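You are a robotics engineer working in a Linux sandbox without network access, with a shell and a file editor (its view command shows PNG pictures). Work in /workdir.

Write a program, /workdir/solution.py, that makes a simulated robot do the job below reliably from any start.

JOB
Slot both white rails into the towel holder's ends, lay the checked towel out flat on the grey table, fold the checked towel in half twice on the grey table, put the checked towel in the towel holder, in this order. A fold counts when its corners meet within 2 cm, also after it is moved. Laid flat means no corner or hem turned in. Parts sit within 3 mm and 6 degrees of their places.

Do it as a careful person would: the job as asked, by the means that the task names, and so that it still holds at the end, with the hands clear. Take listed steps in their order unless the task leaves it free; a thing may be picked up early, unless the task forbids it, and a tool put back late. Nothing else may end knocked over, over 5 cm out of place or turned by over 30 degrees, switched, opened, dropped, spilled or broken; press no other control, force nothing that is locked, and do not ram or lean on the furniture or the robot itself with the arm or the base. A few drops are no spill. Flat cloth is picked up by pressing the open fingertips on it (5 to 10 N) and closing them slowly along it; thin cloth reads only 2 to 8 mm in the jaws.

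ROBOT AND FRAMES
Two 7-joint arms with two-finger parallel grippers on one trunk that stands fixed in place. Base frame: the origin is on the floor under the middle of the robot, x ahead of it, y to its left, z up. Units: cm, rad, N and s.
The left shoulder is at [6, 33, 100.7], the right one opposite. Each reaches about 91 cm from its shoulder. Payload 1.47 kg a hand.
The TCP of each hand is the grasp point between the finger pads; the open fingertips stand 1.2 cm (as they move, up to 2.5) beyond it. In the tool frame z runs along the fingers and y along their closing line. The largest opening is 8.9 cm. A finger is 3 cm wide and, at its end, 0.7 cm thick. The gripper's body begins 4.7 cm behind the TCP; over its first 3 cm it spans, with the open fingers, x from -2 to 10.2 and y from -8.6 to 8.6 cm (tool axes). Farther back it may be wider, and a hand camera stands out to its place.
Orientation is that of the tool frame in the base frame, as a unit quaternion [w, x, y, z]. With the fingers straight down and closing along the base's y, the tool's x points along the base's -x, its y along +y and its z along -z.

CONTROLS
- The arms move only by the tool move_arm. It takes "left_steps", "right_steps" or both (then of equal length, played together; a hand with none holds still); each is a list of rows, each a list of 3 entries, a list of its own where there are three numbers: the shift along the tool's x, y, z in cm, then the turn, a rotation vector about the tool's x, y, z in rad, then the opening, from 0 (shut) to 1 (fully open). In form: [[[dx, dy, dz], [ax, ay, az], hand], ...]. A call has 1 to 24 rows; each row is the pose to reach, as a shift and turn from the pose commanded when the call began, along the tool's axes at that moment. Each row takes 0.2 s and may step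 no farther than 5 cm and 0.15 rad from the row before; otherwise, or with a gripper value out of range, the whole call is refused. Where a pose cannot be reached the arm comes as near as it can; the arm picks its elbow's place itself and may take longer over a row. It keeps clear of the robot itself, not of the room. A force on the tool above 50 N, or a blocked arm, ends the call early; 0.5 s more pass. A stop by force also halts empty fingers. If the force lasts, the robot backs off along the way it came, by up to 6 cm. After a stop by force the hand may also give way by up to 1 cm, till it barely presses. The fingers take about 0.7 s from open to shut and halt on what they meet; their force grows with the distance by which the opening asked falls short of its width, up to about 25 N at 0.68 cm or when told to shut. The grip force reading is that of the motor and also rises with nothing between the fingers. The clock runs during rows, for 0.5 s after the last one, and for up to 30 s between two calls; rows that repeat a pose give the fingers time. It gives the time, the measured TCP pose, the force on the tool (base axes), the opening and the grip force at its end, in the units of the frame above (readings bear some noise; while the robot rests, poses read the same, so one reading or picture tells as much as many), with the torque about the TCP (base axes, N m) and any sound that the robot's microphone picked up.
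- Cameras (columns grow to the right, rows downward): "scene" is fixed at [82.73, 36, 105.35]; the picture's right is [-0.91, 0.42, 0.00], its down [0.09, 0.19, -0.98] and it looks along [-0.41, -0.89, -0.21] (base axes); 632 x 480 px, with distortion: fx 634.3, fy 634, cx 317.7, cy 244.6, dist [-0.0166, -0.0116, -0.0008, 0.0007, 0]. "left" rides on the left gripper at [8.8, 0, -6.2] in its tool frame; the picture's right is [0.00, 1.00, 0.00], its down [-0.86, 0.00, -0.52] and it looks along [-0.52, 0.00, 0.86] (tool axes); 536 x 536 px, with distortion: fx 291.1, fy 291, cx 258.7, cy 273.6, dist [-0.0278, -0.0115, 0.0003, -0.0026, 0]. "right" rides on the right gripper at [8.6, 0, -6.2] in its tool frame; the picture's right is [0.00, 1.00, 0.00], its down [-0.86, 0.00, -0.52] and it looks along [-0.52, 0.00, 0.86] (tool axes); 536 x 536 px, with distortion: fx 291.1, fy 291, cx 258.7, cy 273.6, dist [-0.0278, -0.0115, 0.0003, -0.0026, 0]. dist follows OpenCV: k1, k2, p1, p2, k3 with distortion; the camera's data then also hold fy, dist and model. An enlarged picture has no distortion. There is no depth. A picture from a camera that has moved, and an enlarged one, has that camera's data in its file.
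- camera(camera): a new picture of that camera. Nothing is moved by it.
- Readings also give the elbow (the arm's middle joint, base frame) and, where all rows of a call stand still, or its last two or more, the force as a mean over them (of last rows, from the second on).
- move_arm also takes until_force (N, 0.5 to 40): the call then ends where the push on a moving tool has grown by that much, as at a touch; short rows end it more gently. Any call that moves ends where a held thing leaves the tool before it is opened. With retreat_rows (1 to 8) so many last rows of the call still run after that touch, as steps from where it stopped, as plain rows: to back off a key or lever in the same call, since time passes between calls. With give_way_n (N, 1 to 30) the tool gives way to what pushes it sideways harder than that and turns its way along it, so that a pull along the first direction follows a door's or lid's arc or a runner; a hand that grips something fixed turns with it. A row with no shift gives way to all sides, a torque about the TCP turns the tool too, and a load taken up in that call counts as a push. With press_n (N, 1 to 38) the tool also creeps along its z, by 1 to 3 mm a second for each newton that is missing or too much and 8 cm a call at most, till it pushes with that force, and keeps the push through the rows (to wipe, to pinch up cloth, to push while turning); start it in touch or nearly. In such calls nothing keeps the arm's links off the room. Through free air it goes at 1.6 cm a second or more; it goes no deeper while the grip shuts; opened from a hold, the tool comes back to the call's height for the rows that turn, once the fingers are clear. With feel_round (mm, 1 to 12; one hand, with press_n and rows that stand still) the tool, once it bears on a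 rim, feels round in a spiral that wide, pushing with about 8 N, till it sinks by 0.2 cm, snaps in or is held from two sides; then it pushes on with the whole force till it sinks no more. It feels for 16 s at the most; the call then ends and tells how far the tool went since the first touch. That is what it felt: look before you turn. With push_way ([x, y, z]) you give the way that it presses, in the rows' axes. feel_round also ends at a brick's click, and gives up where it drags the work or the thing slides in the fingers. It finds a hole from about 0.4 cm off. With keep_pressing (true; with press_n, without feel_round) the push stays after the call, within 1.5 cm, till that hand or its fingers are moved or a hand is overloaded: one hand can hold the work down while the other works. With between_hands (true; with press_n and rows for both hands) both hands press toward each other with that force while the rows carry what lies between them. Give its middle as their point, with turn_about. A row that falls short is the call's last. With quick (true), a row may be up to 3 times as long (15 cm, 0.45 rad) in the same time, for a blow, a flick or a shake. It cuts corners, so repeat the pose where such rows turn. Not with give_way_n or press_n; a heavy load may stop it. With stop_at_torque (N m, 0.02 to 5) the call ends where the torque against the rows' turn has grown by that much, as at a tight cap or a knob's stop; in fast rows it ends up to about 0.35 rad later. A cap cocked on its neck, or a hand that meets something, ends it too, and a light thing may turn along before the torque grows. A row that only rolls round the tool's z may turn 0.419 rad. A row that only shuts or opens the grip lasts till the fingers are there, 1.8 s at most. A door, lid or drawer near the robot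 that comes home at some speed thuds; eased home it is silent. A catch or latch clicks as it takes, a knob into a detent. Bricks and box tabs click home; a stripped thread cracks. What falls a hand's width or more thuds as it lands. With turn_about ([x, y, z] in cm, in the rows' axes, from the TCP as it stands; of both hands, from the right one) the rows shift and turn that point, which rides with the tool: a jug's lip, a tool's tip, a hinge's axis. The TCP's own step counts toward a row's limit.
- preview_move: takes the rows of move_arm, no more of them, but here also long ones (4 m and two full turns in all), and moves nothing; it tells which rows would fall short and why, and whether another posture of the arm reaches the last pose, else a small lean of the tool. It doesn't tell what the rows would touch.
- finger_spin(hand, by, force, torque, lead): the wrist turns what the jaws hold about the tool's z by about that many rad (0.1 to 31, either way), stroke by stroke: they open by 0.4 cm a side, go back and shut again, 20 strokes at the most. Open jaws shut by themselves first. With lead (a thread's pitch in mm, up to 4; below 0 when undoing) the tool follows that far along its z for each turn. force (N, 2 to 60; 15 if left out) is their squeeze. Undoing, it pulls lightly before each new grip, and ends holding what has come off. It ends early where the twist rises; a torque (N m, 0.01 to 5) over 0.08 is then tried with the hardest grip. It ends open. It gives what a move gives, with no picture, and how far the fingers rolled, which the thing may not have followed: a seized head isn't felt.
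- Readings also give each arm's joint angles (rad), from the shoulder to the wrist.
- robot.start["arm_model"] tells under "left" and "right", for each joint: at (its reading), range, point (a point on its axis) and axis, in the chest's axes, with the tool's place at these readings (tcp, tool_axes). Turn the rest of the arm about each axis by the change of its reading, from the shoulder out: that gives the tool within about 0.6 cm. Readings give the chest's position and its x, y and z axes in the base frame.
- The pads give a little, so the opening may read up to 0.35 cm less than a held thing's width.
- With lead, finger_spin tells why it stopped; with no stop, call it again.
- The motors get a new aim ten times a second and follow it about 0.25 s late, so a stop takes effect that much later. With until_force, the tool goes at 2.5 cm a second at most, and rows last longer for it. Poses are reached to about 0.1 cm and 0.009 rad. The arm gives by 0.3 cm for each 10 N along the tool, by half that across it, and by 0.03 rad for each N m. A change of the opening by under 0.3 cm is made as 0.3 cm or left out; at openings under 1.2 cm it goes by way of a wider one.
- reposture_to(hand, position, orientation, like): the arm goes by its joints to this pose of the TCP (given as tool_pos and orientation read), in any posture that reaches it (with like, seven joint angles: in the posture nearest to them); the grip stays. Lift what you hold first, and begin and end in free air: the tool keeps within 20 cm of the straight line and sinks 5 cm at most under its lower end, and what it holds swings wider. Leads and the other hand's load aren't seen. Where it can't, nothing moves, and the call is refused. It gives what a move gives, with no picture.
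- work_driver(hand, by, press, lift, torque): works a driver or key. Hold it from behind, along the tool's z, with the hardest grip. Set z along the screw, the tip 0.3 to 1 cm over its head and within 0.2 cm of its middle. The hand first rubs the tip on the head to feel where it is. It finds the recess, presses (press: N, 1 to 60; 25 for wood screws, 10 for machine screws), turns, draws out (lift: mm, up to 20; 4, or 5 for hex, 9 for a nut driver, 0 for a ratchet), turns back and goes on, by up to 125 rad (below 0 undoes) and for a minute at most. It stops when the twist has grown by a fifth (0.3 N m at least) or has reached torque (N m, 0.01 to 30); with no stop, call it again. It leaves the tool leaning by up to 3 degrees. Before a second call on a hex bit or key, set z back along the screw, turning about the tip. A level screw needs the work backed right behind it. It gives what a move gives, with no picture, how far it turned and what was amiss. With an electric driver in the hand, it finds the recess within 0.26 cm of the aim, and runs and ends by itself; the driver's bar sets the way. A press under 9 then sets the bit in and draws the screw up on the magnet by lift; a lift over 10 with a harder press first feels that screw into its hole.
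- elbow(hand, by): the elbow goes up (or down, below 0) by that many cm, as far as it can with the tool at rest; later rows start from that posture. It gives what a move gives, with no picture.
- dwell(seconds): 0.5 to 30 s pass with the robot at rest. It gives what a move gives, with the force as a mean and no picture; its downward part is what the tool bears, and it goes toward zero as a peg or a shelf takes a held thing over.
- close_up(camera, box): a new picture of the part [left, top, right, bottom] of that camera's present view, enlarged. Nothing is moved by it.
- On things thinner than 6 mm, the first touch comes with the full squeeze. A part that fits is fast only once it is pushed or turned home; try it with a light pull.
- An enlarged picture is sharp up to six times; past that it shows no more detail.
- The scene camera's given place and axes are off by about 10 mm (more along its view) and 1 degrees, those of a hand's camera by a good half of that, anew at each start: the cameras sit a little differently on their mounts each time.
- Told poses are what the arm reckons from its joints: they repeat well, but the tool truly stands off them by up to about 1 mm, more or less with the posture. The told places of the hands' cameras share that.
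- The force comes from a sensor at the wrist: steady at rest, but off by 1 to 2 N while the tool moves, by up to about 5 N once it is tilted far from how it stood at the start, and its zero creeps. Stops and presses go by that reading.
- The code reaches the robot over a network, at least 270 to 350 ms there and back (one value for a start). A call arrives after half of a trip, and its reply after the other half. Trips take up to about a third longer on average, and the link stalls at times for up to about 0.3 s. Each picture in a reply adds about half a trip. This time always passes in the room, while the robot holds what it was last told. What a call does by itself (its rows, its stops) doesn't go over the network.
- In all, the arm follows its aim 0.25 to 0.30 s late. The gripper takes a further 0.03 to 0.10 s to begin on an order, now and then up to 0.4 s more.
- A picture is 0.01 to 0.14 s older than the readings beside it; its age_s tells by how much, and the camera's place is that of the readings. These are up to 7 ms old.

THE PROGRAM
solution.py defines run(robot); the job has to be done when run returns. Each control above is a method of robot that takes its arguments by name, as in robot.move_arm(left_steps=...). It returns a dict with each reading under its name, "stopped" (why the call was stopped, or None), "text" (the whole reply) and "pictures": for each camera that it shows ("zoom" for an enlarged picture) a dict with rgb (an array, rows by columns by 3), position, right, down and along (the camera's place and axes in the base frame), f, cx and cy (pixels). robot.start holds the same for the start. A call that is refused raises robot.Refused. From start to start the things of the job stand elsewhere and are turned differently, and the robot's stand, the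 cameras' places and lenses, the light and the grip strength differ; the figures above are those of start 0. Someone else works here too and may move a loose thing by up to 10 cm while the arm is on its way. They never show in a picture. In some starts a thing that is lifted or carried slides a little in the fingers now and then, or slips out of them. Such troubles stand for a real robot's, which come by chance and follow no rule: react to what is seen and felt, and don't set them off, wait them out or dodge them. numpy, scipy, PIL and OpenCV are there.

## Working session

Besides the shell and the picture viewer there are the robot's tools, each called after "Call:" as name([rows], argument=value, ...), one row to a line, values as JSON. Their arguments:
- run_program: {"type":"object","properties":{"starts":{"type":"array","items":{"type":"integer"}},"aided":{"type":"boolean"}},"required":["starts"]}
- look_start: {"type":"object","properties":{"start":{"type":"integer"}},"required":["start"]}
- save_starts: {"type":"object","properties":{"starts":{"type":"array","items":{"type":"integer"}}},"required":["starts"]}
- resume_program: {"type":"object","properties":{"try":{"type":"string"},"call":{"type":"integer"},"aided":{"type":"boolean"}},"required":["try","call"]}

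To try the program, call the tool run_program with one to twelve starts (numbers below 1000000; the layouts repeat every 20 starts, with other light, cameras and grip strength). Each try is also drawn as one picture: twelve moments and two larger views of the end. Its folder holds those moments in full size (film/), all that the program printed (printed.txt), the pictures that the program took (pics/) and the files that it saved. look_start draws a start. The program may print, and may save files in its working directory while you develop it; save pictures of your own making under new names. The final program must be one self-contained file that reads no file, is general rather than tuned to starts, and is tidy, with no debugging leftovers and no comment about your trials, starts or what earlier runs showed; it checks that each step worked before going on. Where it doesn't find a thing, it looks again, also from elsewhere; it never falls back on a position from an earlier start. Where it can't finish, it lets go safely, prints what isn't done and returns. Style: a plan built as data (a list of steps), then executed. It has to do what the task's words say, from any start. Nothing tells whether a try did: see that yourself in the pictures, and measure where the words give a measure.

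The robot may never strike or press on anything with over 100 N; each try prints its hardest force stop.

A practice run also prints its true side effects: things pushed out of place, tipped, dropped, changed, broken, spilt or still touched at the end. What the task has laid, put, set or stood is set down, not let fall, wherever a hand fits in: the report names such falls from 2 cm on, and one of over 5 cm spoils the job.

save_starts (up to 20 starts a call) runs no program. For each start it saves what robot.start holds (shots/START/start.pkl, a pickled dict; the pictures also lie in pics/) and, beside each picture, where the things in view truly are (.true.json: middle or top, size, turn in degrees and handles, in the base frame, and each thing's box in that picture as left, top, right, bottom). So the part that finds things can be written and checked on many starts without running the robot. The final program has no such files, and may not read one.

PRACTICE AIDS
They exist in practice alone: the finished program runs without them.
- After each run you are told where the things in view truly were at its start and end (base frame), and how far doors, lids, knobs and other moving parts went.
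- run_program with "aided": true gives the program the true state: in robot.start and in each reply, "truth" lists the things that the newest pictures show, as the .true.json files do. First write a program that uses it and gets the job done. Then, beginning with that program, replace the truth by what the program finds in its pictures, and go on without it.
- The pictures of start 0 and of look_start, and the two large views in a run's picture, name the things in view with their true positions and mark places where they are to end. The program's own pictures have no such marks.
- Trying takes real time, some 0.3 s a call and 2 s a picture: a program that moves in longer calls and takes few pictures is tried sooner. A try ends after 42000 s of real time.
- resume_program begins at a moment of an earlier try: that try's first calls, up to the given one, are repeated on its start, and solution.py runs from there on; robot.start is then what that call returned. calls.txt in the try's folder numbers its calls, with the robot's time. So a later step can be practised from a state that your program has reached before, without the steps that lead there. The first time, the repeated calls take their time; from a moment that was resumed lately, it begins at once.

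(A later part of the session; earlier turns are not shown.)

```bash
cd /workdir; cat src/30_holder.py src/40_rails.py
```

```text
# ---------------------------------------------------------------- seeing the holder and the rails

HOLDER_SIZE = np.array([34.0, 23.0, 5.0])
BOARD = 0.8
FLOOR_Z, RIM_Z = TABLE_Z + BOARD, TABLE_Z + HOLDER_SIZE[2]
SLOT_OFFSET, SLOT_WIDTH, RIB = 15.6, 1.8, 0.4
RAIL_SIZE, RAIL_ROUNDING = np.array([21.2, 1.4, 4.2]), 0.13
MOUNT_SPREAD = np.array([0.01, 0.01, 0.01, 0.5, 0.5, 0.8])
BOX_EDGES = [(a, a | bit) for a in range(8) for bit in (1, 2, 4) if not a & bit]
BOX_CORNERS = np.array([[(k >> axis & 1) - 0.5 for axis in range(3)] for k in range(8)])


FIXED = (0.0,) * 6
ON_TABLE = (1.0, 1.0, 0.0, 0.0, 0.0, 0.1)
CLOSE_BY = (0.5, 0.5, 0.2, 0.003, 0.003, 0.02)
IN_JAWS = (1.0, 0.2, 0.5, 0.0, 0.05, 0.0)
FALLEN = (1.0, 1.0, 1.0, 0.03, 0.1, 0.1)


@dataclass
class Body:
    """A rigid thing made of boxes, each a middle and a size in the thing's own axes.

    The thing reaches by rounding beyond its boxes. play tells how freely it may be shifted along and
    turned about its axes to fit a picture.
    """
    boxes: list
    white: bool
    centre: np.ndarray
    axes: np.ndarray
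    rounding: float = 0.0
    play: tuple = ON_TABLE

    @property
    def angle(self):
        return angle_of(self.axes[:, 0])

    def moved(self, change):
        return replace(self, centre=self.to_world(change[:3]),
                       axes=self.axes @ Rotation.from_rotvec(change[3:]).as_matrix())

    def to_world(self, local):
        return self.centre + np.asarray(local) @ self.axes.T

    def to_local(self, points):
        return (np.asarray(points) - self.centre) @ self.axes

    def depth(self, origin, rays):
        """How far along each ray the thing is met, or infinity."""
        start, rays = self.to_local(origin), rays @ self.axes + 1e-12
        nearest = np.full(len(rays), np.inf)
        for middle, size in self.boxes:
            one, other = (middle - size / 2 - start) / rays, (middle + size / 2 - start) / rays
            enter, leave = np.minimum(one, other).max(1), np.maximum(one, other).min(1)
            nearest = np.where((enter < leave) & (enter > 0), np.minimum(nearest, enter), nearest)
        return nearest

    def edge_points(self, spacing):
        """Points along the edges and the edges' directions there, in the thing's own axes."""
        points, ways = [], []
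        for middle, size in self.boxes:
            corners = middle + BOX_CORNERS * size
            for a, b in BOX_EDGES:
                span = corners[b] - corners[a]
                count = max(5, int(np.linalg.norm(span) / spacing))
                points.append(corners[a] + span * np.linspace(0, 1, count + 2)[1:-1, None])
                ways.append(np.tile(unit(span), (count, 1)))
        return np.concatenate(points), np.concatenate(ways)


def level_axes(angle):
    return Rotation.from_euler("z", angle).as_matrix()


def holder_at(centre, angle):
    length, width, height = HOLDER_SIZE
    boxes = [([0, 0, BOARD / 2], [length, width, BOARD])]
    for side in (1, -1):
        boxes.append(([0, side * (width - BOARD) / 2, height / 2], [length, BOARD, height]))
        for end in (1, -1):
            boxes.append(([end * (SLOT_OFFSET + (SLOT_WIDTH + RIB) / 2), side * (width - 3 * BOARD) / 2, height / 2],
                          [RIB, BOARD, height]))
    return Body(list(np.array(boxes, float)), False, at_height(centre, TABLE_Z), level_axes(angle))


def rail_at(centre, angle, ground=FLOOR_Z):
    return Body([(np.zeros(3), RAIL_SIZE - 2 * RAIL_ROUNDING)], True, at_height(centre, ground + RAIL_SIZE[2] / 2),
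                level_axes(angle), RAIL_ROUNDING)


def rail_in_slot(holder, end):
    return rail_at(holder.to_world([end * SLOT_OFFSET, 0, 0]), holder.angle + PI / 2)


def is_wood(tones):
    red, yellow = tones[..., 0], tones[..., 1]
    return (red > 0.12) & (yellow > 0.05) & (yellow < 1.6 * red)


def spot_holder(view, near):
    """A rough pose of the holder, or None."""
    chart = Chart(near, 50, 0.4)
    tones, seen = chart.draw(view, TABLE_Z + 2.5)
    patches = chart.patches(chart.tidy(chart.tidy(is_wood(tones) & seen, 0.4, 0.8), 2.0, 3.0), 150)
    return holder_at(*chart.box_round(patches[0])[:2]) if patches else None


def locate_holder(view, rough):
    """The holder fitted to a picture, and the share of its outline found.

    A slotted rail hides the end of the floor, so the lengthwise place is first taken from the walls' tops.
    """
    holder = fit_bodies([view], [rough], view.mount, reaches=(16, 8))[0][0]
    along = np.arange(-22, 22.01, 0.1)
    tops = [[(x, side * (HOLDER_SIZE[1] - BOARD) / 2, HOLDER_SIZE[2]) for x in along] for side in (1, -1)]
    tones, seen = view.tones(holder.to_world(tops))
    wooden = np.where(seen, np.clip(tones[..., 0] / 0.1 - 1, -1, 1), 0).sum(0)
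    shift = max(np.arange(-3.5, 3.51, 0.1), key=lambda x: wooden[abs(along - x) < HOLDER_SIZE[0] / 2].sum())
    bodies, _, shares = fit_bodies([view], [holder.moved([shift, 0, 0, 0, 0, 0])], view.mount, reaches=(4, 2, 2))
    return bodies[0], shares[0]


def is_seated(view, holder, end):
    """Whether a rail is down in this slot: its inner face shows pale, and its outline is in place."""
    home = rail_in_slot(holder, end)
    face = np.array([[(along, end * RAIL_SIZE[1] / 2, up) for along in range(-9, 10)] for up in (-1.2, 0, 1.2)])
    floor = [[(x, y, BOARD) for x in range(-14, 15, 2)] for y in range(-9, 10, 2)]
    face_hue, floor_hue = (paleness(view.colours(view.project(points)))
                           for points in (home.to_world(face), holder.to_world(floor)))
    covered = np.mean(face_hue > np.percentile(floor_hue, 30) + 0.07)
    bodies, _, shares = fit_bodies([view], [home, replace(holder, play=FIXED)], view.mount, reaches=(4, 2))
    log("  end", end, covered, np.median(face_hue), np.percentile(floor_hue, 30), shares[0], home.to_local(bodies[0].centre), math.degrees(bodies[0].angle - home.angle))
    return (covered > 0.3 and shares[0] > 0.55 and np.linalg.norm(bodies[0].centre - home.centre) < 0.4 and
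            abs(nearest_turn(bodies[0].angle - home.angle, 0)) < 0.025)


def spot_rails(view, holder, filled=()):
    """Rough poses of the loose rails in and about the holder: bright bars, sought in every direction."""
    chart = Chart(holder.centre, 34, 0.25)
    tones, seen = chart.draw(view, FLOOR_Z + RAIL_SIZE[2] - 0.5)
    blue = tones[..., 2] - tones[..., 1]
    wood = is_wood(tones) & seen
    if not wood.any():
        return []
    inside = chart.fill(rectangle(holder.centre, holder.angle, HOLDER_SIZE[0] + 6, HOLDER_SIZE[1]))
    levels = [min(np.median(blue[wood]), -0.2), 0.0, max(np.percentile(blue[inside & seen], 98), 0.2)]
    white = np.where(seen, np.interp(blue, levels, [0, 0.55, 1]), 0.55).astype(np.float32)
    for end in filled:
        inside &= ~chart.fill(rectangle(rail_in_slot(holder, end).centre, holder.angle, 5, HOLDER_SIZE[1]))
    stencil = Chart((0, 0), 13, chart.cell)
    shapes = list(itertools.product(holder.angle + np.radians(np.arange(0, 180, 3)), RAIL_SIZE[1:]))
    scores = []
    for angle, width in shapes:
        bar = stencil.fill(rectangle((0, 0), angle, RAIL_SIZE[0], width))
        tips = stencil.fill(rectangle((0, 0), angle, RAIL_SIZE[0] + 2, width)) & ~bar
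        flanks = [stencil.fill(rectangle(side * (width / 2 + 1.4) * left_of(heading(angle)), angle, RAIL_SIZE[0], 1.4))
                  for side in (1, -1)]
        bar, tips, *flanks = (cv2.filter2D(white, -1, np.float32(part / part.sum())) for part in [bar, tips] + flanks)
        scores.append((bar - 0.85 * np.maximum(*flanks) - 0.15 * np.minimum(*flanks) - 0.1 * tips) * inside)
    scores, rails = np.array(scores), []
    while len(rails) + len(filled) < 2 and scores.max() > 0.2:
        k, row, column = np.unravel_index(scores.argmax(), scores.shape)
        log("  spotted", float(scores.max()), shapes[k][1])
        rails.append(rail_at(chart.points[row, column], shapes[k][0]))
        scores[:, chart.fill(rectangle(rails[-1].centre, shapes[k][0], 2 * RAIL_SIZE[0], 5.0))] = 0
    return rails


def resting_poses(view, rough):
    """How a rail spotted in this picture may rest: on edge or on its side, each end on the floor or propped up."""
    lens = view.pose()[0]
    rays = rough.to_world(RAIL_SIZE * [[0.5, 0, 0.4], [-0.5, 0, 0.4]]) - lens
    for roll, height in ((0.0, RAIL_SIZE[2]), (-PI / 2, RAIL_SIZE[1])):
        for props in ((0, 0), (0, 4.2), (4.2, 0), (0, 2), (2, 0), (4.2, 4.2)):
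            tops = lens + rays * ((FLOOR_Z + height + np.array(props) - lens[2]) / rays[:, 2])[:, None]
            along = unit(tops[0] - tops[1])
            axes = level_axes(angle_of(along)) @ Rotation.from_euler("xy", [roll, -math.asin(along[2])]).as_matrix()
            yield replace(rough, centre=tops.mean(0) - [0, 0, height / 2], axes=axes, play=FALLEN)


def locate_rail(views, rough, others):
    """The pose of a loose rail that fits the pictures best, and the share of its outline found."""
    best, best_share = None, 0.0
    for guess in resting_poses(views[0], rough):
        bodies, _, shares = fit_bodies(views, [guess] + others, views[0].mount, reaches=(14, 7, 3, 2))
        log("  guess", shares[0], others[-1].to_local(bodies[0].centre), bodies[0].axes[2])
        if shares[0] > best_share:
            best, best_share = bodies[0], shares[0]
        if best_share > 0.85:
            break
    return best, best_share


def paleness(colours, black=30):
    """High for white and grey, low for wood and for what is darker than black."""
    return colours[..., 2] / (colours[..., 0] + black)


def find_steps(colours, by_hue, black):
    """Where each row of colours steps from dark or wooden to pale, and whether it does."""
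    if by_hue:
        profiles = 200 * paleness(ndimage.gaussian_filter1d(colours, 3.0, axis=1), black)
    else:
        change = colours[:, -6:].mean(1) - colours[:, :6].mean(1)
        profiles = np.einsum("ijk,ik->ij", colours, change) / (np.linalg.norm(change, axis=1, keepdims=True) + 1)
        profiles *= (paleness(colours[:, -6:].mean(1), black) > paleness(colours[:, :6].mean(1), black) + 0.06)[:, None]
    slopes = ndimage.gaussian_filter1d(profiles, 3.0, order=1)
    peaks = slopes[:, 8:-8].argmax(1) + 8
    before, top, after = (slopes[np.arange(len(peaks)), peaks + k] for k in (-1, 0, 1))
    return (peaks + 0.5 * (before - after) / np.minimum(before - 2 * top + after, -1e-6),
            (top > 0.8) & (top >= before) & (top >= after))


def match_edges(view, mount, bodies, reach):
    """Finds, within reach pixels of where the bodies' outlines should be, where they are in the picture.

    Gives for each body its outline points (own axes), the pixels found, the outline's normals there,
    and the number of points that were sought.
    """
    place, _ = view.pose(mount)
    offsets = np.arange(-reach - 2, reach + 2.01, 0.25)
    matches = []
    for body in bodies:
        local, ways = body.edge_points(0.6)
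        points, ways = body.to_world(local), ways @ body.axes.T
        rays = points - place
        aside = np.cross(rays, ways)
        aside *= (np.linalg.norm(rays, axis=1) / view.focal[0] / (np.linalg.norm(aside, axis=1) + 1e-9))[:, None]

        def pale_at(shift):
            depths = np.array([other.depth(place, rays + shift * aside) for other in bodies])
            whites = np.array([other.white for other in bodies])[depths.argmin(0)]
            return np.where(np.isinf(depths.min(0)), 1.0, whites)

        rise = pale_at(0.05) - pale_at(-0.05)
        hidden = np.min([other.depth(place, rays) for other in bodies], axis=0) < 0.999
        pixels = view.project(points, mount)
        usable = (rise != 0) & (rise == pale_at(2.5) - pale_at(-2.5)) & ~hidden & view.clear(pixels)
        if not usable.any():
            matches.append((local[:0], pixels[:0], pixels[:0], 0))
            continue
        tangents = view.project(points + 0.1 * ways, mount) - pixels
        normals = tangents[:, ::-1] * [-1, 1] / (np.linalg.norm(tangents, axis=1, keepdims=True) + 1e-9)
        normals *= np.sign(np.sum(normals * (view.project(points + aside, mount) - pixels), 1) * rise)[:, None]
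        local, pixels, normals = local[usable], pixels[usable], normals[usable]
        rim = view.project(points + body.rounding * aside / np.linalg.norm(aside, axis=1, keepdims=True), mount)
        bulge = abs(np.sum((rim[usable] - pixels) * normals, 1))
        lines = pixels[:, None] + (offsets - bulge[:, None])[..., None] * normals[:, None]
        shifts, good = find_steps(view.colours(lines), reach > 2, 30 if body.white else 3)
        matches.append((local[good], (pixels + (offsets[0] + 0.25 * shifts[:, None]) * normals)[good], normals[good], len(local)))
    return matches


def fit_bodies(views, bodies, mount, calibrate=False, reaches=(8, 4, 2, 2)):
    """Shifts and turns the bodies on the table till their outlines fit the pictures.

    With calibrate, the camera's mount is fitted too. Gives the bodies, the mount, and for each body the
    share of its outline that was found in its place.
    """
    scale = np.concatenate([body.play for body in bodies] + [MOUNT_SPREAD * calibrate])
    free = scale > 0
    for reach in reaches:
        matches = [match_edges(view, mount, bodies, reach) for view in views]

        def unpack(values):
            changes = np.zeros(len(scale))
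            changes[free] = values * scale[free]
            return [body.moved(change) for body, change in zip(bodies, changes.reshape(-1, 6))], mount + changes[-6:]

        def misses(values):
            moved, trial = unpack(values)
            return [np.concatenate([np.sum((view.project(body.to_world(found[k][0]), trial) - found[k][1]) *
                                           found[k][2], 1) for view, found in zip(views, matches)])
                    for k, body in enumerate(moved)]

        def cost(values):
            miss = np.concatenate(misses(values))
            return np.concatenate([miss / (1 + (8 * miss / reach)**2)**0.25, 0.2 * reach * values,
                                   math.sqrt(2 * reach) * unpack(values)[1] / MOUNT_SPREAD])

        values = optimize.least_squares(cost, np.zeros(free.sum()), max_nfev=20).x
        shares = [np.sum(abs(miss) < 1.4) / max(12, sum(found[k][3] for found in matches))
                  for k, miss in enumerate(misses(values))]
        bodies, mount = unpack(values)
    return bodies, mount, shares


# ---------------------------------------------------------------- slotting the rails

ENTRY_TILT = 0.047
ENTRY_SWINGS = (0.0, 0.009, -0.009)
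CARRY_CLEARANCE = 2.0
SIGHTING = {"height": 0.8, "short": 0.4, "inward": 3.8}
END_PLAY = (HOLDER_SIZE[1] - 2 * BOARD - RAIL_SIZE[0]) / 2
SEARCH_SPOTS = [(50, -48), (50, -15), (45, -70), (70, -40), (50, 10)]
HANDOVER_SPOT, HANDOVER_ROLL = np.array([44.0, -4.0, 94.0]), -0.62


def rail_held(point, turn=(0, 0, 0)):
    """A rail in the axes of a hand that grips this point of it, turned so from straight onto its top edge."""
    tool = Rotation.from_euler("zyx", turn).as_matrix() @ np.diag([1.0, -1.0, -1.0])
    return replace(rail_at((0, 0), 0), centre=-np.asarray(point, float) @ tool, axes=tool.T, play=IN_JAWS)


BY_FACES = rail_held([3, 0, 1.1])
BY_EDGES = rail_held([3, -1.65, 0], (0, 0, PI / 2))
BY_FAR_END = rail_held([-8, 0, 1.3], (PI, -0.5, 0))


def hand_for(held, rail, back=0.0, gap=None):
    """The hand's pose that has the rail as held, or so far back from that."""
    axes = rail.axes @ held.axes.T
    return replace(Aim.of(rail.centre - axes @ (held.centre + [0, 0, back]), axes), gap=gap)


class HolderWork:
    """Keeps track of the holder and slots its rails, with the right hand."""

    def __init__(self, arms, eye):
        self.arms, self.eye = arms, eye
        self.holder = self.overview = self.held = None
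        self.loose, self.filled = [], []

    def search(self):
        for spot in SEARCH_SPOTS:
            self.holder = spot_holder(self.eye.look(spot, 55), spot)
            if self.holder:
                return
        raise Trouble("the towel holder is not in sight")

    def view_from_above(self):
        """A picture with the holder in its middle; the holder's rough pose is taken from it."""
        for _ in range(4):
            if self.holder is None:
                self.search()
            before = self.holder
            view = self.eye.look(before.centre, 38, closing_yaw("right", before.centre, heading(before.angle)))
            self.holder = spot_holder(view, before.centre)
            if self.holder:
                self.holder = holder_at(self.holder.centre, nearest_turn(self.holder.angle, before.angle))
                if np.linalg.norm(self.holder.centre - before.centre) < 5:
                    return view
        raise Trouble("the towel holder could not be brought into view")

    def calibrate(self):
        """Finds how the camera really sits on its mount, from pictures of the holder taken all round."""
        views = [self.view_from_above()]
        bodies = [self.holder] + spot_rails(views[0], self.holder)
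        centre = self.holder.centre[:2]
        for turn, distance, aside in ((-PI / 2, 30, 0), (-0.3, 42, 11), (0.3, 42, -11), (PI / 2, 24, 0)):
            yaw = easy_yaw("right", centre) + turn
            views.append(self.eye.look(centre + aside * left_of(heading(yaw)), distance, yaw))
        bodies, mount, shares = fit_bodies(views, bodies, np.zeros(6), True, (20, 12, 6, 3, 2, 2))
        log("calibrated", mount, shares, bodies[0].centre, math.degrees(bodies[0].angle))
        if shares[0] < 0.55 or max(abs(mount) / MOUNT_SPREAD) > 4:
            raise Trouble("the pictures of the towel holder do not agree")
        self.eye.mount, self.holder = mount, bodies[0]

    def inspect(self):
        """Looks where the holder is, whether the rails pushed home are still there, and where loose ones are."""
        self.overview = self.view_from_above()
        self.holder, share = locate_holder(self.overview, self.holder)
        if share < 0.4:
            raise Trouble("the towel holder's outline could not be made out")
        self.filled = [end for end in self.filled if is_seated(self.overview, self.holder, end)]
        self.loose = spot_rails(self.overview, self.holder, self.filled)
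        log("inspect", share, self.holder.centre, self.filled, [self.holder.to_local(b.centre) for b in self.loose])

    def choose_way(self):
        """Which slot the first loose rail goes to, the wall that the camera is to be over, and the yaw to grip with.

        The turn on the way is to pass by the other rail, and the wrist is to stay well within its range.
        """
        rail, ways = self.loose[0], []
        for end, half_turns, side in itertools.product({1, -1} - set(self.filled), (0, 1), (1, -1)):
            spot = self.holder.to_world([end * (SLOT_OFFSET - SIGHTING["inward"]), 0, 0])
            yaw = nearest_turn(rail.angle + half_turns * PI, easy_yaw("right", rail.centre), 2 * PI)
            turn = nearest_turn(self.holder.angle + side * PI / 2 - yaw, 0, 2 * PI)
            swept = at_height([spot[:2] + along * heading(yaw + share * turn)
                               for along in range(-10, 11) for share in np.linspace(0, 1, 10)], TABLE_Z)
            crosses = any((abs(other.to_local(swept)[:, :2]) < RAIL_SIZE[:2] / 2 + 0.3).all(1).any()
                          for other in self.loose[1:])
            strain = max(abs(yaw - easy_yaw("right", rail.centre)), abs(yaw + turn - easy_yaw("right", spot)))
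            ways.append((strain + 10 * (strain > 2.45) + 2 * crosses + 0.2 * abs(turn), end, side, yaw))
        return min(ways)[1:]

    def examine_rail(self, yaw):
        """The first loose rail's full pose, from pictures of both its sides; its x points against the yaw."""
        rough = rail_at(self.loose[0].centre, yaw + PI)
        views = [self.overview] + [self.eye.look(rough.centre[:2] + aside * left_of(heading(yaw)), 30, yaw)
                                   for aside in (13, -13)]
        slotted = [replace(rail_in_slot(self.holder, end), play=FIXED) for end in self.filled]
        dump("examine", (views, rough, self.loose[1:] + slotted + [self.holder]))
        rail, share = locate_rail(views, rough, self.loose[1:] + slotted + [self.holder])
        if share < 0.5:
            raise Trouble("the rail could not be made out")
        return rail

    def grip(self, hand, held, rail, width):
        """Comes onto the rail from 4.5 cm away and shuts the jaws on it."""
        arms = self.arms
        arms.go({hand: hand_for(held, rail, 4.5, width + 2.6)})
        if not arms.go({hand: hand_for(held, rail)}, until_force=6):
            raise Trouble("the fingers met something on their way to the rail")
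        arms.go({hand: arms.shifted(hand, 0, gap=0)})
        if abs(arms.width(hand) - width) > 0.35:
            raise Trouble("the rail is not in the jaws")
        arms.holding = {hand}

    def pick_rail(self, yaw):
        """Takes up the first loose rail by its faces, with one end under the camera."""
        rail = self.examine_rail(yaw)
        upright = rail.axes[2, 2] > 0.7
        self.held = BY_FACES if upright else BY_EDGES
        self.arms.go({"right": hand_for(self.held, rail, 10, FULL_GAP)}, rest=1)
        bodies = [replace(rail, play=ON_TABLE if upright else FALLEN)] + self.loose[1:] + [self.holder]
        bodies, _, shares = fit_bodies([self.eye.snap()], bodies, self.eye.mount)
        log("near", shares, rail.to_local(bodies[0].centre), self.holder.to_local(bodies[-1].centre))
        if shares[0] < 0.4 or np.linalg.norm(bodies[0].centre - rail.centre) > 1.2:
            raise Trouble("the rail is no longer where it was")
        self.grip("right", self.held, rail, RAIL_SIZE[1 if upright else 2])
        self.lift_clear()
        if not upright:
            self.turn_upright()

    def turn_upright(self):
        """Passes a rail that is held by its edges to the left hand, and takes it back by its faces."""
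        arms = self.arms
        level = replace(BY_FACES, centre=HANDOVER_SPOT, axes=level_axes(-PI / 2))
        rolled = level.moved([0, 0, 0, HANDOVER_ROLL, 0, 0])
        arms.go({"right": replace(arms.here("right"), pos=at_height(arms.pos("right"), HANDOVER_SPOT[2]))},
                {"right": hand_for(BY_EDGES, rolled), "left": hand_for(BY_FAR_END, rolled, 14)}, step=3)
        self.grip("left", BY_FAR_END, rolled, RAIL_SIZE[1])
        arms.go({"right": hand_for(BY_EDGES, rolled, gap=7)}, {"right": hand_for(BY_EDGES, rolled, 9)})
        arms.go({"right": hand_for(BY_FACES, level, 12), "left": hand_for(BY_FAR_END, level)})
        self.grip("right", BY_FACES, level, RAIL_SIZE[1])
        self.held = BY_FACES
        arms.go({"left": hand_for(BY_FAR_END, level, gap=4)}, {"left": hand_for(BY_FAR_END, level, 9)},
                {"left": PARKED["left"]})

    def rail_in_hand(self):
        axes = self.arms.axes("right")
        return replace(self.held, centre=self.arms.pos("right") + axes @ self.held.centre, axes=axes @ self.held.axes)

    def lift_clear(self):
        """Lifts the rail straight up till it is clear of the holder's rim."""
        lowest = self.rail_in_hand().to_world(BOX_CORNERS * RAIL_SIZE)[:, 2].min()
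        rise = np.array([0, 0, max(0.0, RIM_Z + CARRY_CLEARANCE - lowest)])
        self.arms.go({"right": self.arms.shifted("right", rise)}, step=1.2)

    def over_slot(self, slot, height, short=0.0, tilt=0.0, inward=0.0, swing=0.0):
        """The move that has the rail's end under the camera so high above the rim and so far short of home.

        slot names the holder's end and the wall that the camera is over. tilt raises the rail's other end and
        swing moves it aside.
        """
        end, side = slot
        axes = self.holder.axes @ level_axes(swing - side * PI / 2) @ Rotation.from_euler("y", tilt).as_matrix()
        corner = self.holder.to_world([end * (SLOT_OFFSET - inward), side * (short - RAIL_SIZE[0] / 2),
                                       HOLDER_SIZE[2] + height])
        rail = replace(self.held, centre=corner - axes @ (RAIL_SIZE * [0.5, 0, -0.5]), axes=axes)
        return {"right": hand_for(self.held, rail)}

    def carry(self, slot):
        """Brings the rail along the holder, and then turns it across, beside its slot."""
        spot = self.holder.to_world([slot[0] * (SLOT_OFFSET - SIGHTING["inward"]), 0, 0])
        lengthwise = self.holder.axes[:, 0] * self.holder.axes[:, 0].dot(spot - self.rail_in_hand().centre)
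        self.arms.go({"right": self.arms.shifted("right", lengthwise)},
                     self.over_slot(slot, **dict(SIGHTING, height=CARRY_CLEARANCE)), step=2)

    def measure(self):
        """Sees in one picture how the rail sits in the jaws and where the holder is; gives how far the rail slid."""
        if self.arms.width("right") < RAIL_SIZE[1] / 2:
            raise Slipped("the rail has left the jaws")
        expected, holder = self.rail_in_hand(), replace(self.holder, play=CLOSE_BY)
        (rail, holder), _, shares = fit_bodies([self.eye.snap()], [expected, holder], self.eye.mount,
                                               reaches=(40, 20, 10, 5, 2, 2))
        log("held", shares, expected.to_local(rail.centre), np.degrees(Rotation.from_matrix(expected.axes.T @ rail.axes).as_rotvec()), self.holder.to_local(holder.centre))
        if min(shares) < 0.4:
            raise Trouble("the rail and its slot could not be made out")
        axes, ends = self.arms.axes("right"), RAIL_SIZE * [[0.5, 0, 0], [-0.5, 0, 0]]
        self.holder = holder
        self.held = replace(rail, centre=(rail.centre - self.arms.pos("right")) @ axes, axes=axes.T @ rail.axes)
        if self.held.to_local([[1.5, 0, 2.5], [-1.5, 0, 2.5]])[:, 2].min() < -RAIL_SIZE[2] / 2 - 0.1:
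            raise Trouble("the rail sits too deep in the jaws")
        return np.linalg.norm(rail.to_world(ends) - expected.to_world(ends), axis=1).max()

    def sight(self, slot):
        """Holds the rail just over the rim beside its slot till it is seen to sit still in the jaws."""
        for _ in range(4):
            self.arms.go(self.over_slot(slot, **SIGHTING), step=1.5, rest=2)
            if self.measure() < 0.7:
                return
            self.lift_clear()
        raise Trouble("the rail keeps sliding in the jaws")

    def push_home(self, slot, swing):
        """Dips one end of the rail into its slot, sets it against the wall, levels it and lowers it.

        Tells whether it went all the way down.
        """
        arms = self.arms

        def pose(*arguments):
            return self.over_slot(slot, *arguments, swing=swing)

        arms.go(pose(0.45, 0.3, ENTRY_TILT), step=1, rest=1)
        arms.go(pose(0.45, 0.3, ENTRY_TILT), rest=1)
        levelled = pose(-1.1, -END_PLAY / 2)
        arms.go(pose(-0.65, 0.3, ENTRY_TILT), pose(-0.65, -END_PLAY / 2, ENTRY_TILT), levelled,
                step=0.15, until_force=5)
        log("in", swing, arms.pos("right") - levelled["right"].pos, arms.force("right"), arms.readings["right_torque"])
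        if arms.pos("right")[2] < levelled["right"].pos[2] + 0.5:
            arms.go(pose(-1.5), pose(FLOOR_Z - RIM_Z - 0.8), step=0.3, until_force=7)
        log("home", arms.pos("right") - pose(FLOOR_Z - RIM_Z)["right"].pos, arms.force("right"))
        return arms.pos("right")[2] < pose(FLOOR_Z - RIM_Z)["right"].pos[2] + 0.45

    def stand_back(self):
        """Stands the held rail lengthwise in the holder, away from the other loose one."""
        aside = sum(-math.copysign(4.0, self.holder.to_local(other.centre)[1]) for other in self.loose[1:])
        angle = nearest_turn(self.holder.angle, easy_yaw("right", self.holder.centre) + PI)
        spot = self.holder.to_world([0, aside, 0])
        self.lift_clear()
        self.arms.go({"right": hand_for(self.held, rail_at(spot, angle, RIM_Z + CARRY_CLEARANCE))}, step=2)
        self.arms.go({"right": hand_for(self.held, rail_at(spot, angle, FLOOR_Z - 1))}, step=0.4, until_force=6)

    def insert(self, slot):
        """Tries the rail in its slot, each time measured afresh and swung a little differently."""
        self.carry(slot)
        for swing in ENTRY_SWINGS:
            self.sight(slot)
            if self.push_home(slot, swing):
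                return
            self.lift_clear()
        raise Trouble("the rail does not go into its slot")

    def slot_rail(self):
        """Slots a loose rail; if it will not go in, it is stood back in the holder."""
        arms = self.arms
        if not self.loose:
            raise Trouble("no loose rail is in sight")
        end, side, yaw = self.choose_way()
        try:
            self.pick_rail(yaw)
            self.insert((end, side))
            self.filled.append(end)
        except Trouble as trouble:
            if arms.holding == {"right"} and not isinstance(trouble, Slipped):
                self.stand_back()
            raise
        finally:
            arms.holding.clear()
            arms.go({"right": arms.shifted("right", 0, gap=arms.width("right") + 2.6)},
                    {"right": arms.shifted("right", np.array([0, 0, 10]))})
```

```bash
cd /workdir; cat src/50_cloth.py src/60_towel.py
```

```text
# ---------------------------------------------------------------- seeing the towel and the free table

TOWEL_LENGTH, TOWEL_WIDTH = 46.5, 33.2
CLOTH_Z = TABLE_Z + 0.2
OUTLINE_STEP = 0.15


def is_yellow(tones):
    return (tones[..., 1] > 0.38) & (tones[..., 1] > 1.9 * tones[..., 0])


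def fit_line(points):
    """A point on the line through the points, its direction from the first to the last, and their scatter."""
    middle = points.mean(0)
    _, spread, ways = np.linalg.svd(points - middle, full_matrices=False)
    return middle, ways[0] * math.copysign(1.0, ways[0] @ (points[-1] - points[0])), spread[1] / math.sqrt(len(points))


def crossing(one, other):
    """Where two lines, each a point and a direction, meet."""
    return one[0] + one[1] * ((other[0] - one[0]) @ left_of(other[1])) / (one[1] @ left_of(other[1]) + 1e-9)


@dataclass
class Corner:
    """A pointed place of the towel's outline. Below a flaw of about 1 it is a true corner that lies flat."""
    tip: np.ndarray
    edges: np.ndarray
    flaw: float

    @property
    def inward(self):
        return unit(self.edges.sum(0))


class Cloth:
    """The towel as one picture shows it, taken to lie at height z."""

    def __init__(self, view, near, z=CLOTH_Z):
        self.chart = chart = Chart(near, 42, 0.14)
        self.tones, seen = chart.draw(view, z)
        self.yellow = is_yellow(self.tones) & seen
        warmth = ndimage.gaussian_filter(self.tones[..., 0] + self.tones[..., 1], 0.7)
        striped = (warmth > 0.13) & (self.tones[..., 0] < 0.18) & chart.grown(self.yellow, 1.2) & seen
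        mask = (striped | self.yellow) & (warmth > cv2.dilate(warmth, chart.disc(0.3)) / 2)
        patches = chart.patches(chart.tidy(mask, 0.55, 0.15), 25)
        if not patches:
            raise Trouble("the towel is not in sight")
        self.mask = ndimage.binary_fill_holes(patches[0])
        self.area = self.mask.sum() * chart.cell**2
        self.centre = chart.points[self.mask].mean(0)
        self.unseen = chart.grown(~seen, 0.8)
        self.whole = not (self.mask & self.unseen).any()
        self.outline = self._trace()

    def _trace(self):
        """Evenly spaced points round the towel, anticlockwise."""
        contour = max(cv2.findContours(self.mask.astype(np.uint8), cv2.RETR_EXTERNAL, cv2.CHAIN_APPROX_NONE)[0], key=len)
        points = ndimage.gaussian_filter1d(self.chart.place(contour[:, 0]), 1.2, axis=0, mode="wrap")
        if cv2.contourArea(points.astype(np.float32), oriented=True) < 0:
            points = points[::-1]
        run = np.concatenate([[0], np.cumsum(np.linalg.norm(np.diff(points, axis=0), axis=1))])
        return np.stack([np.interp(np.arange(0, run[-1], OUTLINE_STEP), run, column) for column in points.T], axis=1)

    def at(self, layer, points):
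        column, row = np.moveaxis(np.clip(self.chart.pixel(points).round().astype(int), 0, self.chart.size - 1), -1, 0)
        return layer[row, column]

    def corners(self):
        """The pointed places of the outline, the most corner-like first."""
        span = round(2.5 / OUTLINE_STEP)
        before, after = self.outline - np.roll(self.outline, span, 0), np.roll(self.outline, -span, 0) - self.outline
        turns = np.arctan2(before[:, 0] * after[:, 1] - before[:, 1] * after[:, 0], (before * after).sum(1))
        peaks = np.flatnonzero((turns > 0.7) & (turns == ndimage.maximum_filter1d(turns, 2 * span, mode="wrap")))
        return sorted((self._corner(k) for k in peaks if not self.at(self.unseen, self.outline[k])),
                      key=lambda corner: corner.flaw)

    def _corner(self, index):
        """A true corner is square and sharp, and holds one plain, evenly lit check with a stripe on each side."""
        steps = np.arange(round(0.7 / OUTLINE_STEP), round(5.5 / OUTLINE_STEP))
        lines = [fit_line(self.outline.take(index + side * steps, axis=0, mode="wrap")) for side in (1, -1)]
        edges, tip = np.array([line[1] for line in lines]), self.outline[index]
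        bluntness = np.linalg.norm(crossing(*lines) - tip)
        if bluntness < 1.2:
            tip = crossing(*lines)
        grid = tip + np.moveaxis(np.meshgrid(*[np.arange(1.2, 6.7, 0.2)] * 2, indexing="ij"), 0, -1) @ edges
        yellow, light = self.at(self.yellow, grid), self.at(self.tones[..., 2], grid)
        flaws = [abs(edges[0] @ edges[1]) / 0.4, max(line[2] for line in lines) / 0.3, bluntness / 1.5,
                 (1 - yellow[:12, :12].mean()) / 0.2, light[:12, :12].std() / 0.15,
                 yellow[12:, :12].mean(1).min(), yellow[:12, 12:].mean(0).min()]
        return Corner(tip, edges, float(np.linalg.norm(flaws)))

    def tip_toward(self, way, among=None):
        """The end of the towel that reaches farthest this way, as a corner."""
        points = self.outline if among is None else self.outline[among]
        tip = points[np.argmax(points @ way)]
        around = self.chart.points[self.mask]
        inward = angle_of(around[np.linalg.norm(around - tip, axis=1) < 6].mean(0) - tip)
        return Corner(tip, np.array([heading(inward + PI / 4), heading(inward - PI / 4)]), 2.0)

    def hems(self):
        """The short hems that lie straight and open, each as its two corners, anticlockwise."""
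        found = []
        for one, other in itertools.permutations([corner for corner in self.corners() if corner.flaw < 1.7], 2):
            along, length = unit(other.tip - one.tip), np.linalg.norm(other.tip - one.tip)
            line = np.linspace(one.tip, other.tip, 30)[3:-3]
            if (-3.5 < length - TOWEL_WIDTH < 1.5 and min(one.edges[0] @ along, -other.edges[1] @ along) > 0.85 and
                    self.at(self.mask, line + 2.5 * left_of(along)).all() and
                    not self.at(self.mask, line - 2.0 * left_of(along)).any()):
                found.append((one, other))
        return sorted(found, key=lambda pair: pair[0].flaw + pair[1].flaw)

    def quadrangle(self):
        """The corners of the four-sided figure that fits the outline, anticlockwise from the start of a long side.

        Also gives how far the outline strays from that figure.
        """
        corners = rectangle(*self.chart.box_round(self.mask))
        for _ in range(3):
            lines = []
            for start, end in zip(corners, np.roll(corners, -1, 0)):
                along = (self.outline - start) @ unit(end - start)
                aside = abs((self.outline - start) @ left_of(unit(end - start)))
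                near = (along > 1.5) & (along < np.linalg.norm(end - start) - 1.5) & (aside < 4)
                if near.sum() < 10:
                    return corners, math.inf
                lines.append(fit_line(self.outline[near]))
            corners = np.array([crossing(lines[k - 1], lines[k]) for k in range(4)])
        border = np.concatenate([np.linspace(start, end, 40) for start, end in zip(corners, np.roll(corners, -1, 0))])
        gaps = np.linalg.norm(border[:, None] - self.outline, axis=2)
        return corners, max(gaps.min(1).max(), gaps.min(0).max() - 0.3)


@dataclass
class Spot:
    """A place on the table with a direction that counts as ahead."""
    centre: np.ndarray
    angle: float

    def at(self, ahead, left=0.0):
        return self.centre + ahead * heading(self.angle) + left * left_of(heading(self.angle))

    def moved(self, ahead, left=0.0):
        return Spot(self.at(ahead, left), self.angle)

    def locate(self, point):
        """How far ahead and to the left a point lies."""
        offset = np.asarray(point)[:2] - self.centre
        return offset @ heading(self.angle), offset @ left_of(heading(self.angle))

    def border(self, behind, ahead, right, left):
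        corners = [self.at(-behind, -right), self.at(ahead, -right), self.at(ahead, left), self.at(-behind, left)]
        return np.concatenate([np.linspace(corners[k - 1], corners[k], 24) for k in range(4)])


class Table:
    """Where the table top is free, as far as it has been seen."""

    def __init__(self, views, near, holder):
        self.chart = chart = Chart(near, 52, 0.5)
        seen_at_all, taken = np.zeros((2, chart.size, chart.size), bool)
        edges = []
        for view in views:
            tones, seen = chart.draw(view)
            towel = chart.grown(chart.tidy(is_yellow(tones) & seen, 1.0, 0.5), 2.0)
            taken |= seen & ~towel & (np.linalg.norm(tones[..., :2], axis=-1) > 0.17)
            seen_at_all |= seen
            edges += self._edges(tones, seen & ~towel, near)
        if not edges:
            raise Trouble("the table's edge is not in sight")
        self.edge = max(edges)
        taken = chart.tidy(taken, 1.0, 1.0) | ~seen_at_all
        box = chart.fill(rectangle(holder.centre, holder.angle, *HOLDER_SIZE[:2]))
        brink = chart.points[..., 0] < self.edge
        self._to_anything = self._distances(taken | box | brink)
        self._to_tall = self._distances(taken & seen_at_all & ~chart.grown(box, 6) & ~chart.grown(brink, 2))

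    def _edges(self, tones, seen, near):
        """The x of every long, sharp step between the robot and the given place; the last is the table's edge."""
        steps = np.linalg.norm(tones[3:] - tones[:-3], axis=-1)
        steps = ndimage.maximum_filter1d(steps, 3, axis=0)
        usable = seen[3:] & seen[:-3] & (abs(self.chart.points[3:, :, 1] - near[1]) < 22)
        return [x for x, row, use in zip(self.chart.points[:, 0, 0], steps, usable)
                if x < near[0] - 10 and use.sum() > 50 and np.percentile(row[use], 35) > 0.12]

    def _distances(self, taken):
        return self.chart.cell * (ndimage.distance_transform_edt(~taken) - ndimage.distance_transform_edt(taken))

    def room(self, points, for_hand=False):
        """How far the points are from anything on the table and from its edge, or from what a low hand would strike."""
        column, row = np.moveaxis(np.clip(self.chart.pixel(points).round().astype(int), 0, self.chart.size - 1), -1, 0)
        return (self._to_tall if for_hand else self._to_anything)[row, column]

    def find_spot(self, angles, cloth_reach, hand_reach, grips):
        """The roomiest place within easy reach for a piece of work.

        Each reach tells how far the cloth or a low hand extends behind, ahead, to the right and to the left of
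        the spot; grips are the points, ahead and to the left, that the left and the right hand must come to.
        """
        centres, best = self.chart.points[::2, ::2].reshape(-1, 1, 2), (math.inf, None)
        centres = centres[self.room(centres[:, 0]) > 8]
        for angle in angles:
            spot = Spot(np.zeros(2), angle)
            cloth_room = self.room(centres + spot.border(*cloth_reach)).min(1)
            hand_room = self.room(centres + spot.border(*hand_reach), for_hand=True).min(1)
            cost = np.maximum(7 - cloth_room, 0)**2 + 2 * np.maximum(3 - hand_room, 0)**2
            cost += 25 * (angle - np.median(angles))**2
            for hand, grip in zip(HANDS, grips):
                span = np.linalg.norm(centres[:, 0] + spot.at(*grip) - SHOULDER[hand][:2], axis=1)
                cost += np.maximum(span - 62, 0)**2 / 30 + np.maximum(50 - span, 0)**2 / 30
            if cost.min() < best[0]:
                best = cost.min(), Spot(centres[cost.argmin(), 0], angle), cloth_room[cost.argmin()], hand_room[cost.argmin()]
        log("spot", best[1].centre, math.degrees(best[1].angle), float(best[2]), float(best[3]))
        return best[1]


# ---------------------------------------------------------------- spreading the towel

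SIDE = {"left": 1, "right": -1}
PRESS = 7.0
CORNER_GAP = 4.2
HOVER_Z = TABLE_Z + 9
CORNER_DROP = 54.0
HEM_INSET, SIDE_INSET = 1.4, 3.0


class TowelHands:
    """The ways in which the hands take cloth up and let it go."""

    def __init__(self, arms):
        self.arms = arms

    @staticmethod
    def pair(spot, half, z, turn, gap=0.0, lean=0.0):
        """Both hands side by side across a spot, their fingertips at height z and leant so far ahead."""
        return {hand: fingertips_at(hand, at_height(spot.at(0, SIDE[hand] * half), z), spot.angle + turn, gap,
                                    lean * heading(spot.angle)) for hand in HANDS}

    def work_jaws(self, gaps, shifts, **options):
        """Takes the jaws through these openings; each hand's shift is shared out over the way from open to shut."""
        start = {hand: (self.arms.pos(hand), self.arms.axes(hand)) for hand in shifts}
        self.arms.play([{hand: (pos + at_height(shifts[hand], 0) * (gap - gaps[0]) / (gaps[-1] - gaps[0]), axes, gap)
                         for hand, (pos, axes) in start.items()} for gap in gaps], **options)

    def pinch(self, places, gap, rows=6, shifts=None):
        """Presses the open fingertips on the cloth and closes them along it. places maps hands to a point and a yaw."""
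        arms = self.arms

        def over(z):
            return {hand: fingertips_at(hand, at_height(point, z), yaw, gap) for hand, (point, yaw) in places.items()}

        arms.go(over(HOVER_Z), rest=1)
        arms.go(over(TABLE_Z + 0.4), step=1.2)
        self.work_jaws([gap, *np.linspace(gap, 1.4, rows + 1), 0.0], shifts or dict.fromkeys(places, (0, 0)), press_n=PRESS)
        log("pinch", [(hand, arms.fingertips(hand), arms.width(hand), arms.force(hand)[2], arms.here(hand).lean) for hand in places])
        arms.holding |= {hand for hand in places if arms.width(hand) > 0.07}
        if not arms.holding >= set(places):
            raise Trouble("a pinch caught no cloth")

    def move(self, *legs, **options):
        """Moves with cloth in the jaws, and makes sure that it is still there."""
        whole_way = self.arms.go(*legs, **options)
        log("  moved", self.arms.readings["t"], [(hand, self.arms.fingertips(hand), self.arms.width(hand)) for hand in sorted(self.arms.holding)])
        if any(self.arms.width(hand) < 0.07 for hand in self.arms.holding):
            raise Slipped("the towel has left the jaws")
        return whole_way

    def release(self, hands, gap=CORNER_GAP, shifts=None, **options):
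        self.arms.holding -= set(hands)
        self.work_jaws([0.0, *np.linspace(1.5, gap, 4), gap], shifts or dict.fromkeys(hands, (0, 0)), **options)
        self.raise_hands(hands)

    def raise_hands(self, hands, z=HOVER_Z + 6):
        arms = self.arms
        arms.go({hand: arms.shifted(hand, np.array([0, 0, max(0.0, z - arms.fingertips(hand)[2])])) for hand in hands})

    def span(self):
        return np.linalg.norm(self.arms.fingertips("left") - self.arms.fingertips("right"))


class Spreader(TowelHands):
    """Finds the towel, opens it out and lays it flat."""

    def __init__(self, arms, eye):
        super().__init__(arms)
        self.eye = eye
        self.table = self.lane = self.where = self.tail = None

    def survey(self, holder):
        """Finds the towel and the free part of the table, and chooses the lane in which it is to lie."""
        middle = np.array([52.0, holder.centre[1] + 40])
        views = [self.eye.look(middle + [0, aside], 55) for aside in (-10, 14)]
        self.table = Table(views, middle, holder)
        self.lane = self.table.find_spot(np.radians(np.arange(-24, 25, 4)), (24, 24, 17, 17), (9, 33, 21, 21),
                                         ((22, 12), (22, -12)))
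        self.where = self.lane.centre

    def observe(self, distance=46, z=CLOTH_Z):
        """The whole towel as seen from above; it is looked for all round where it was last."""
        self.arms.go({"left": PARKED["left"]})
        others = [self.lane.at(-10, 25), self.lane.at(-10, -25), self.lane.at(20), self.lane.at(-20)]
        for _ in range(7):
            try:
                view = self.eye.look(self.where, distance)
                cloth = Cloth(view, self.where, z)
                dump("cloth", (view, self.where))
            except Trouble:
                if not others:
                    raise
                self.where, distance = others.pop(0), 55
                continue
            self.where = cloth.centre
            if cloth.whole:
                log("cloth", cloth.centre, cloth.area, [round(c.flaw, 1) for c in cloth.corners()[:4]], len(cloth.hems()))
                return cloth
            distance = min(distance + 5, 58)
        raise Trouble("the towel could not be brought into view")

    def glance(self, point):
        """The towel near a point, seen from the right while the left hand holds it."""
        self.arms.go({"right": fingertips_at("right", at_height(point + [0, -2], TABLE_Z + 22), PI / 2, FULL_GAP)}, rest=1)
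        view = self.eye.snap()
        dump("cloth", (view, point))
        return Cloth(view, point)

    def corner_grips(self, hand, corner):
        """The ways to pinch a corner, each a cost, a point and a yaw."""
        ways = [(0.0, corner.tip + 2.8 * corner.inward, left_of(corner.inward))]
        if corner.flaw < 1.5:
            ways += [(0.0, corner.tip + SIDE_INSET * along + HEM_INSET * across, along)
                     for along, across in (corner.edges, corner.edges[::-1])]
        for (cost, point, line), half_turns in itertools.product(ways, (0, 1)):
            yaw = nearest_turn(angle_of(line) - PI / 2 + half_turns * PI, easy_yaw(hand, point), 2 * PI)
            aim = fingertips_at(hand, at_height(point, TABLE_Z), yaw, CORNER_GAP)
            tight = 1 - self.table.room(Spot(point, yaw).border(10.5, 4, 7.5, 7.5), for_hand=True).min()
            far = stretch(hand, aim.pos, orientation(yaw, aim.lean)) - WRIST_RANGE
            yield (cost + 0.15 * (yaw - easy_yaw(hand, point))**2 + 1.5 * np.linalg.norm(aim.lean)**2 + max(tight, 0) +
                   max(far, 0) + max(2 - self.table.room(point), 0)), point, yaw

    def pinch_corner(self, hand, corners):
        _, point, yaw = min(((2 * corner.flaw + cost, point, yaw) for corner in corners
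                             for cost, point, yaw in self.corner_grips(hand, corner)), key=lambda way: way[0])
        self.pinch({hand: (point, yaw)}, CORNER_GAP)

    def tips(self, hand, point, z):
        return {hand: fingertips_at(hand, at_height(point, z), self.lane.angle + PI, 0.0)}

    def trail(self, hand):
        """Hangs the towel from this hand and lowers it, brushing its lowest corner along the table to lie open.

        Gives the line along which it then lies, from under the hand.
        """
        line = Spot(self.lane.at(-9, -3), self.lane.angle + 1.1)
        self.move(self.tips(hand, line.at(-13), TABLE_Z + CORNER_DROP + 2.5), step=3, rest=3)
        self.move(self.tips(hand, line.at(-11), TABLE_Z + CORNER_DROP), self.tips(hand, line.at(4), TABLE_Z + CORNER_DROP - 6),
                  self.tips(hand, line.at(26), TABLE_Z + 28), step=2.5)
        return line.moved(26)

    def hang_by_corner(self):
        """Hangs the towel from a corner, and trails it down so that the opposite corner lies on the table."""
        cloth = self.observe()
        self.arms.go({"right": PARKED["right"]})
        self.pinch_corner("left", cloth.corners() or [cloth.tip_toward(-outward("left", cloth.centre))])
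        self.move({"left": self.arms.shifted("left", np.array([0, 0, 12]))}, step=3)
        for _ in range(2):
            line = self.trail("left")
            self.tail = self.glance(line.at(-29)).tip_toward(-heading(line.angle))
            log("tail", self.tail.tip, line.at(-29), np.linalg.norm(self.tail.tip - line.centre))
            truth()
            if np.linalg.norm(self.tail.tip - line.centre) > CORNER_DROP - 28:
                return
            self.arms.go({"right": PARKED["right"]})
        raise Trouble("the towel does not hang to its full length")

    def stretch_diagonal(self):
        """Takes the opposite corner too, and stretches the towel so that the other two corners hang apart."""
        spot = self.lane
        self.pinch_corner("right", [self.tail])
        self.move({"right": self.arms.shifted("right", np.array([0, 0, 8]))}, self.pair(spot, 21, TABLE_Z + 32, PI), step=3)
        self.move(self.pair(spot, 26, TABLE_Z + 32, PI), step=0.5, until_force=4)
        half = self.span() / 2 - 0.4
        log("diagonal", self.span(), self.arms.force("left"), self.arms.force("right"))
        self.move(self.pair(spot.moved(9), half, TABLE_Z + 30, PI), step=2, rest=3)
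        self.move(self.pair(spot.moved(7), half, TABLE_Z + 27, PI), self.pair(spot.moved(-3), half, TABLE_Z + 22, PI),
                  self.pair(spot.moved(-14), half, TABLE_Z + 11, PI), step=2.5)
        self.move(self.tips("right", spot.at(-15, -11), TABLE_Z + 2), step=2.5)
        self.release(["right"])
        self.where = spot.at(4, half - 16)

    def lay_roughly(self):
        """Takes the corner next to the left hand's, and lays the towel down so that its other end lies open."""
        arms, lane = self.arms, self.lane
        cloth = self.glance(self.where)
        corners = [corner for corner in cloth.corners() if np.linalg.norm(corner.tip - self.where) < 10]
        truth()
        log("next corner", [(c.tip, c.flaw) for c in cloth.corners()[:3]], self.where)
        if not corners:
            raise Trouble("no corner lies beside the held one")
        self.pinch_corner("right", corners)
        self.move({"right": arms.shifted("right", np.array([0, 0, 10]))}, self.pair(lane.moved(-5), 12, TABLE_Z + 22, PI),
                  self.pair(lane.moved(-5), 11.5, TABLE_Z + 48, PI), step=3)
        self.move(self.pair(lane.moved(-5), 14.5, TABLE_Z + 48, PI), step=0.5, until_force=4)
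        log("hem", self.span())
        self.lay_back(self.span() / 2 - 0.5)

    def lay_back(self, half):
        """Lays the hanging towel down toward the robot; what does not fit in the lane is doubled back."""
        lane = self.lane
        start = max(ahead for ahead in range(-20, 21) if all(
            np.linalg.norm(lane.at(ahead, SIDE[hand] * half) - SHOULDER[hand][:2]) < 78 for hand in HANDS))
        run = min(start + 19, 42)
        self.move(self.pair(lane.moved(start + 2), half, TABLE_Z + 48, PI), step=2.5, rest=3)
        self.move(self.pair(lane.moved(start), half, TABLE_Z + 43, PI),
                  self.pair(lane.moved(start - run), half, TABLE_Z + 44 - run, PI),
                  self.pair(lane.moved(start + 42 - 2 * run), half, TABLE_Z + 2, PI), step=2.5)
        self.release(HANDS)
        self.where = lane.moved(start - run / 2).centre

    def relay(self, hem):
        """Lifts the towel by a short hem and lays it down in the direction in which that hem points."""
        arms, lane = self.arms, self.lane
        first, second = hem
        spot = Spot((first.tip + second.tip) / 2, angle_of(second.tip - first.tip) - PI / 2)
        away = math.cos(spot.angle) > 0
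        half = np.linalg.norm(second.tip - first.tip) / 2 - SIDE_INSET
        spot = Spot(spot.at(-HEM_INSET), nearest_turn(spot.angle, 0))
        inward = {hand: -SIDE[hand] * CORNER_GAP / 2 * left_of(heading(spot.angle)) for hand in HANDS}
        arms.go(self.pair(spot, half + 3, HOVER_Z + 12, PI, CORNER_GAP))
        self.pinch({hand: (spot.at(0, SIDE[hand] * half), spot.angle + PI) for hand in HANDS}, CORNER_GAP, shifts=inward)
        half = self.span() / 2
        self.move(self.pair(spot.moved(-3), half, TABLE_Z + 12, PI), self.pair(lane.moved(-12), half, TABLE_Z + 48, PI), step=3)
        if not away:
            return self.lay_back(half)
        start = lane.moved(-TOWEL_LENGTH / 2)
        self.move(self.pair(start.moved(-2), half, TABLE_Z + 47.5, PI), step=2, rest=3)
        self.move(self.pair(start, half, TABLE_Z + 43, PI), self.pair(start.moved(40), half, TABLE_Z + 2.5, PI), step=2.5)
        self.move(self.pair(start.moved(45), half, TABLE_Z + 0.6, PI), step=1.2)
        self.release(HANDS, shifts={hand: SIDE[hand] * CORNER_GAP / 2 * left_of(heading(lane.angle)) for hand in HANDS})
        self.where = lane.centre

    def is_flat(self, cloth):
        corners, stray = cloth.quadrangle()
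        sides = np.linalg.norm(corners - np.roll(corners, -1, 0), axis=1)
        log("flat?", sides, stray, cloth.area / (TOWEL_LENGTH * TOWEL_WIDTH), corners)
        return stray < 1.1 and (abs(sides - [TOWEL_LENGTH, TOWEL_WIDTH] * 2) < [1.3, 2.2] * 2).all()

    def lay_flat(self):
        """Lays the towel again, by its far hem if that lies open, till it is flat."""
        for _ in range(4):
            cloth = self.observe()
            truth()
            if self.is_flat(cloth):
                return cloth.quadrangle()[0]
            hems = [hem for hem in cloth.hems() if abs(unit(hem[1].tip - hem[0].tip)[1]) > 0.7]
            if not hems:
                raise Trouble("no hem of the towel lies open")
            self.relay(max(hems, key=lambda hem: hem[1].tip[1] - hem[0].tip[1]))
        raise Trouble("the towel does not come to lie flat")

    def put_down(self):
        """Lays down in the lane whatever the hands still hold, and lifts them clear."""
        arms = self.arms
        hands = [hand for hand in HANDS if arms.gap[hand] == 0 and arms.width(hand) > 0.07]
        empty = [hand for hand in HANDS if hand not in hands]
        arms.holding.clear()
        if empty:
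            self.release(empty)
            arms.go({hand: PARKED[hand] for hand in empty})
        if hands:
            height = max(arms.fingertips(hand)[2] for hand in hands) - TABLE_Z
            ahead, left = self.lane.locate(np.mean([arms.fingertips(hand) for hand in hands], axis=0))
            half = min(self.span() / 2, 12) if len(hands) == 2 else 0
            spot = self.lane.moved(np.clip(ahead - math.copysign(height, ahead), -16, 16), np.clip(left, half - 12, 12 - half))
            for z in (max(height / 3, 10), 2.5):
                aims = self.pair(spot, half, TABLE_Z + z, PI)
                arms.go({hand: aims[hand] for hand in hands}, step=2.5)
            self.release(hands)
        self.where = self.lane.centre
```

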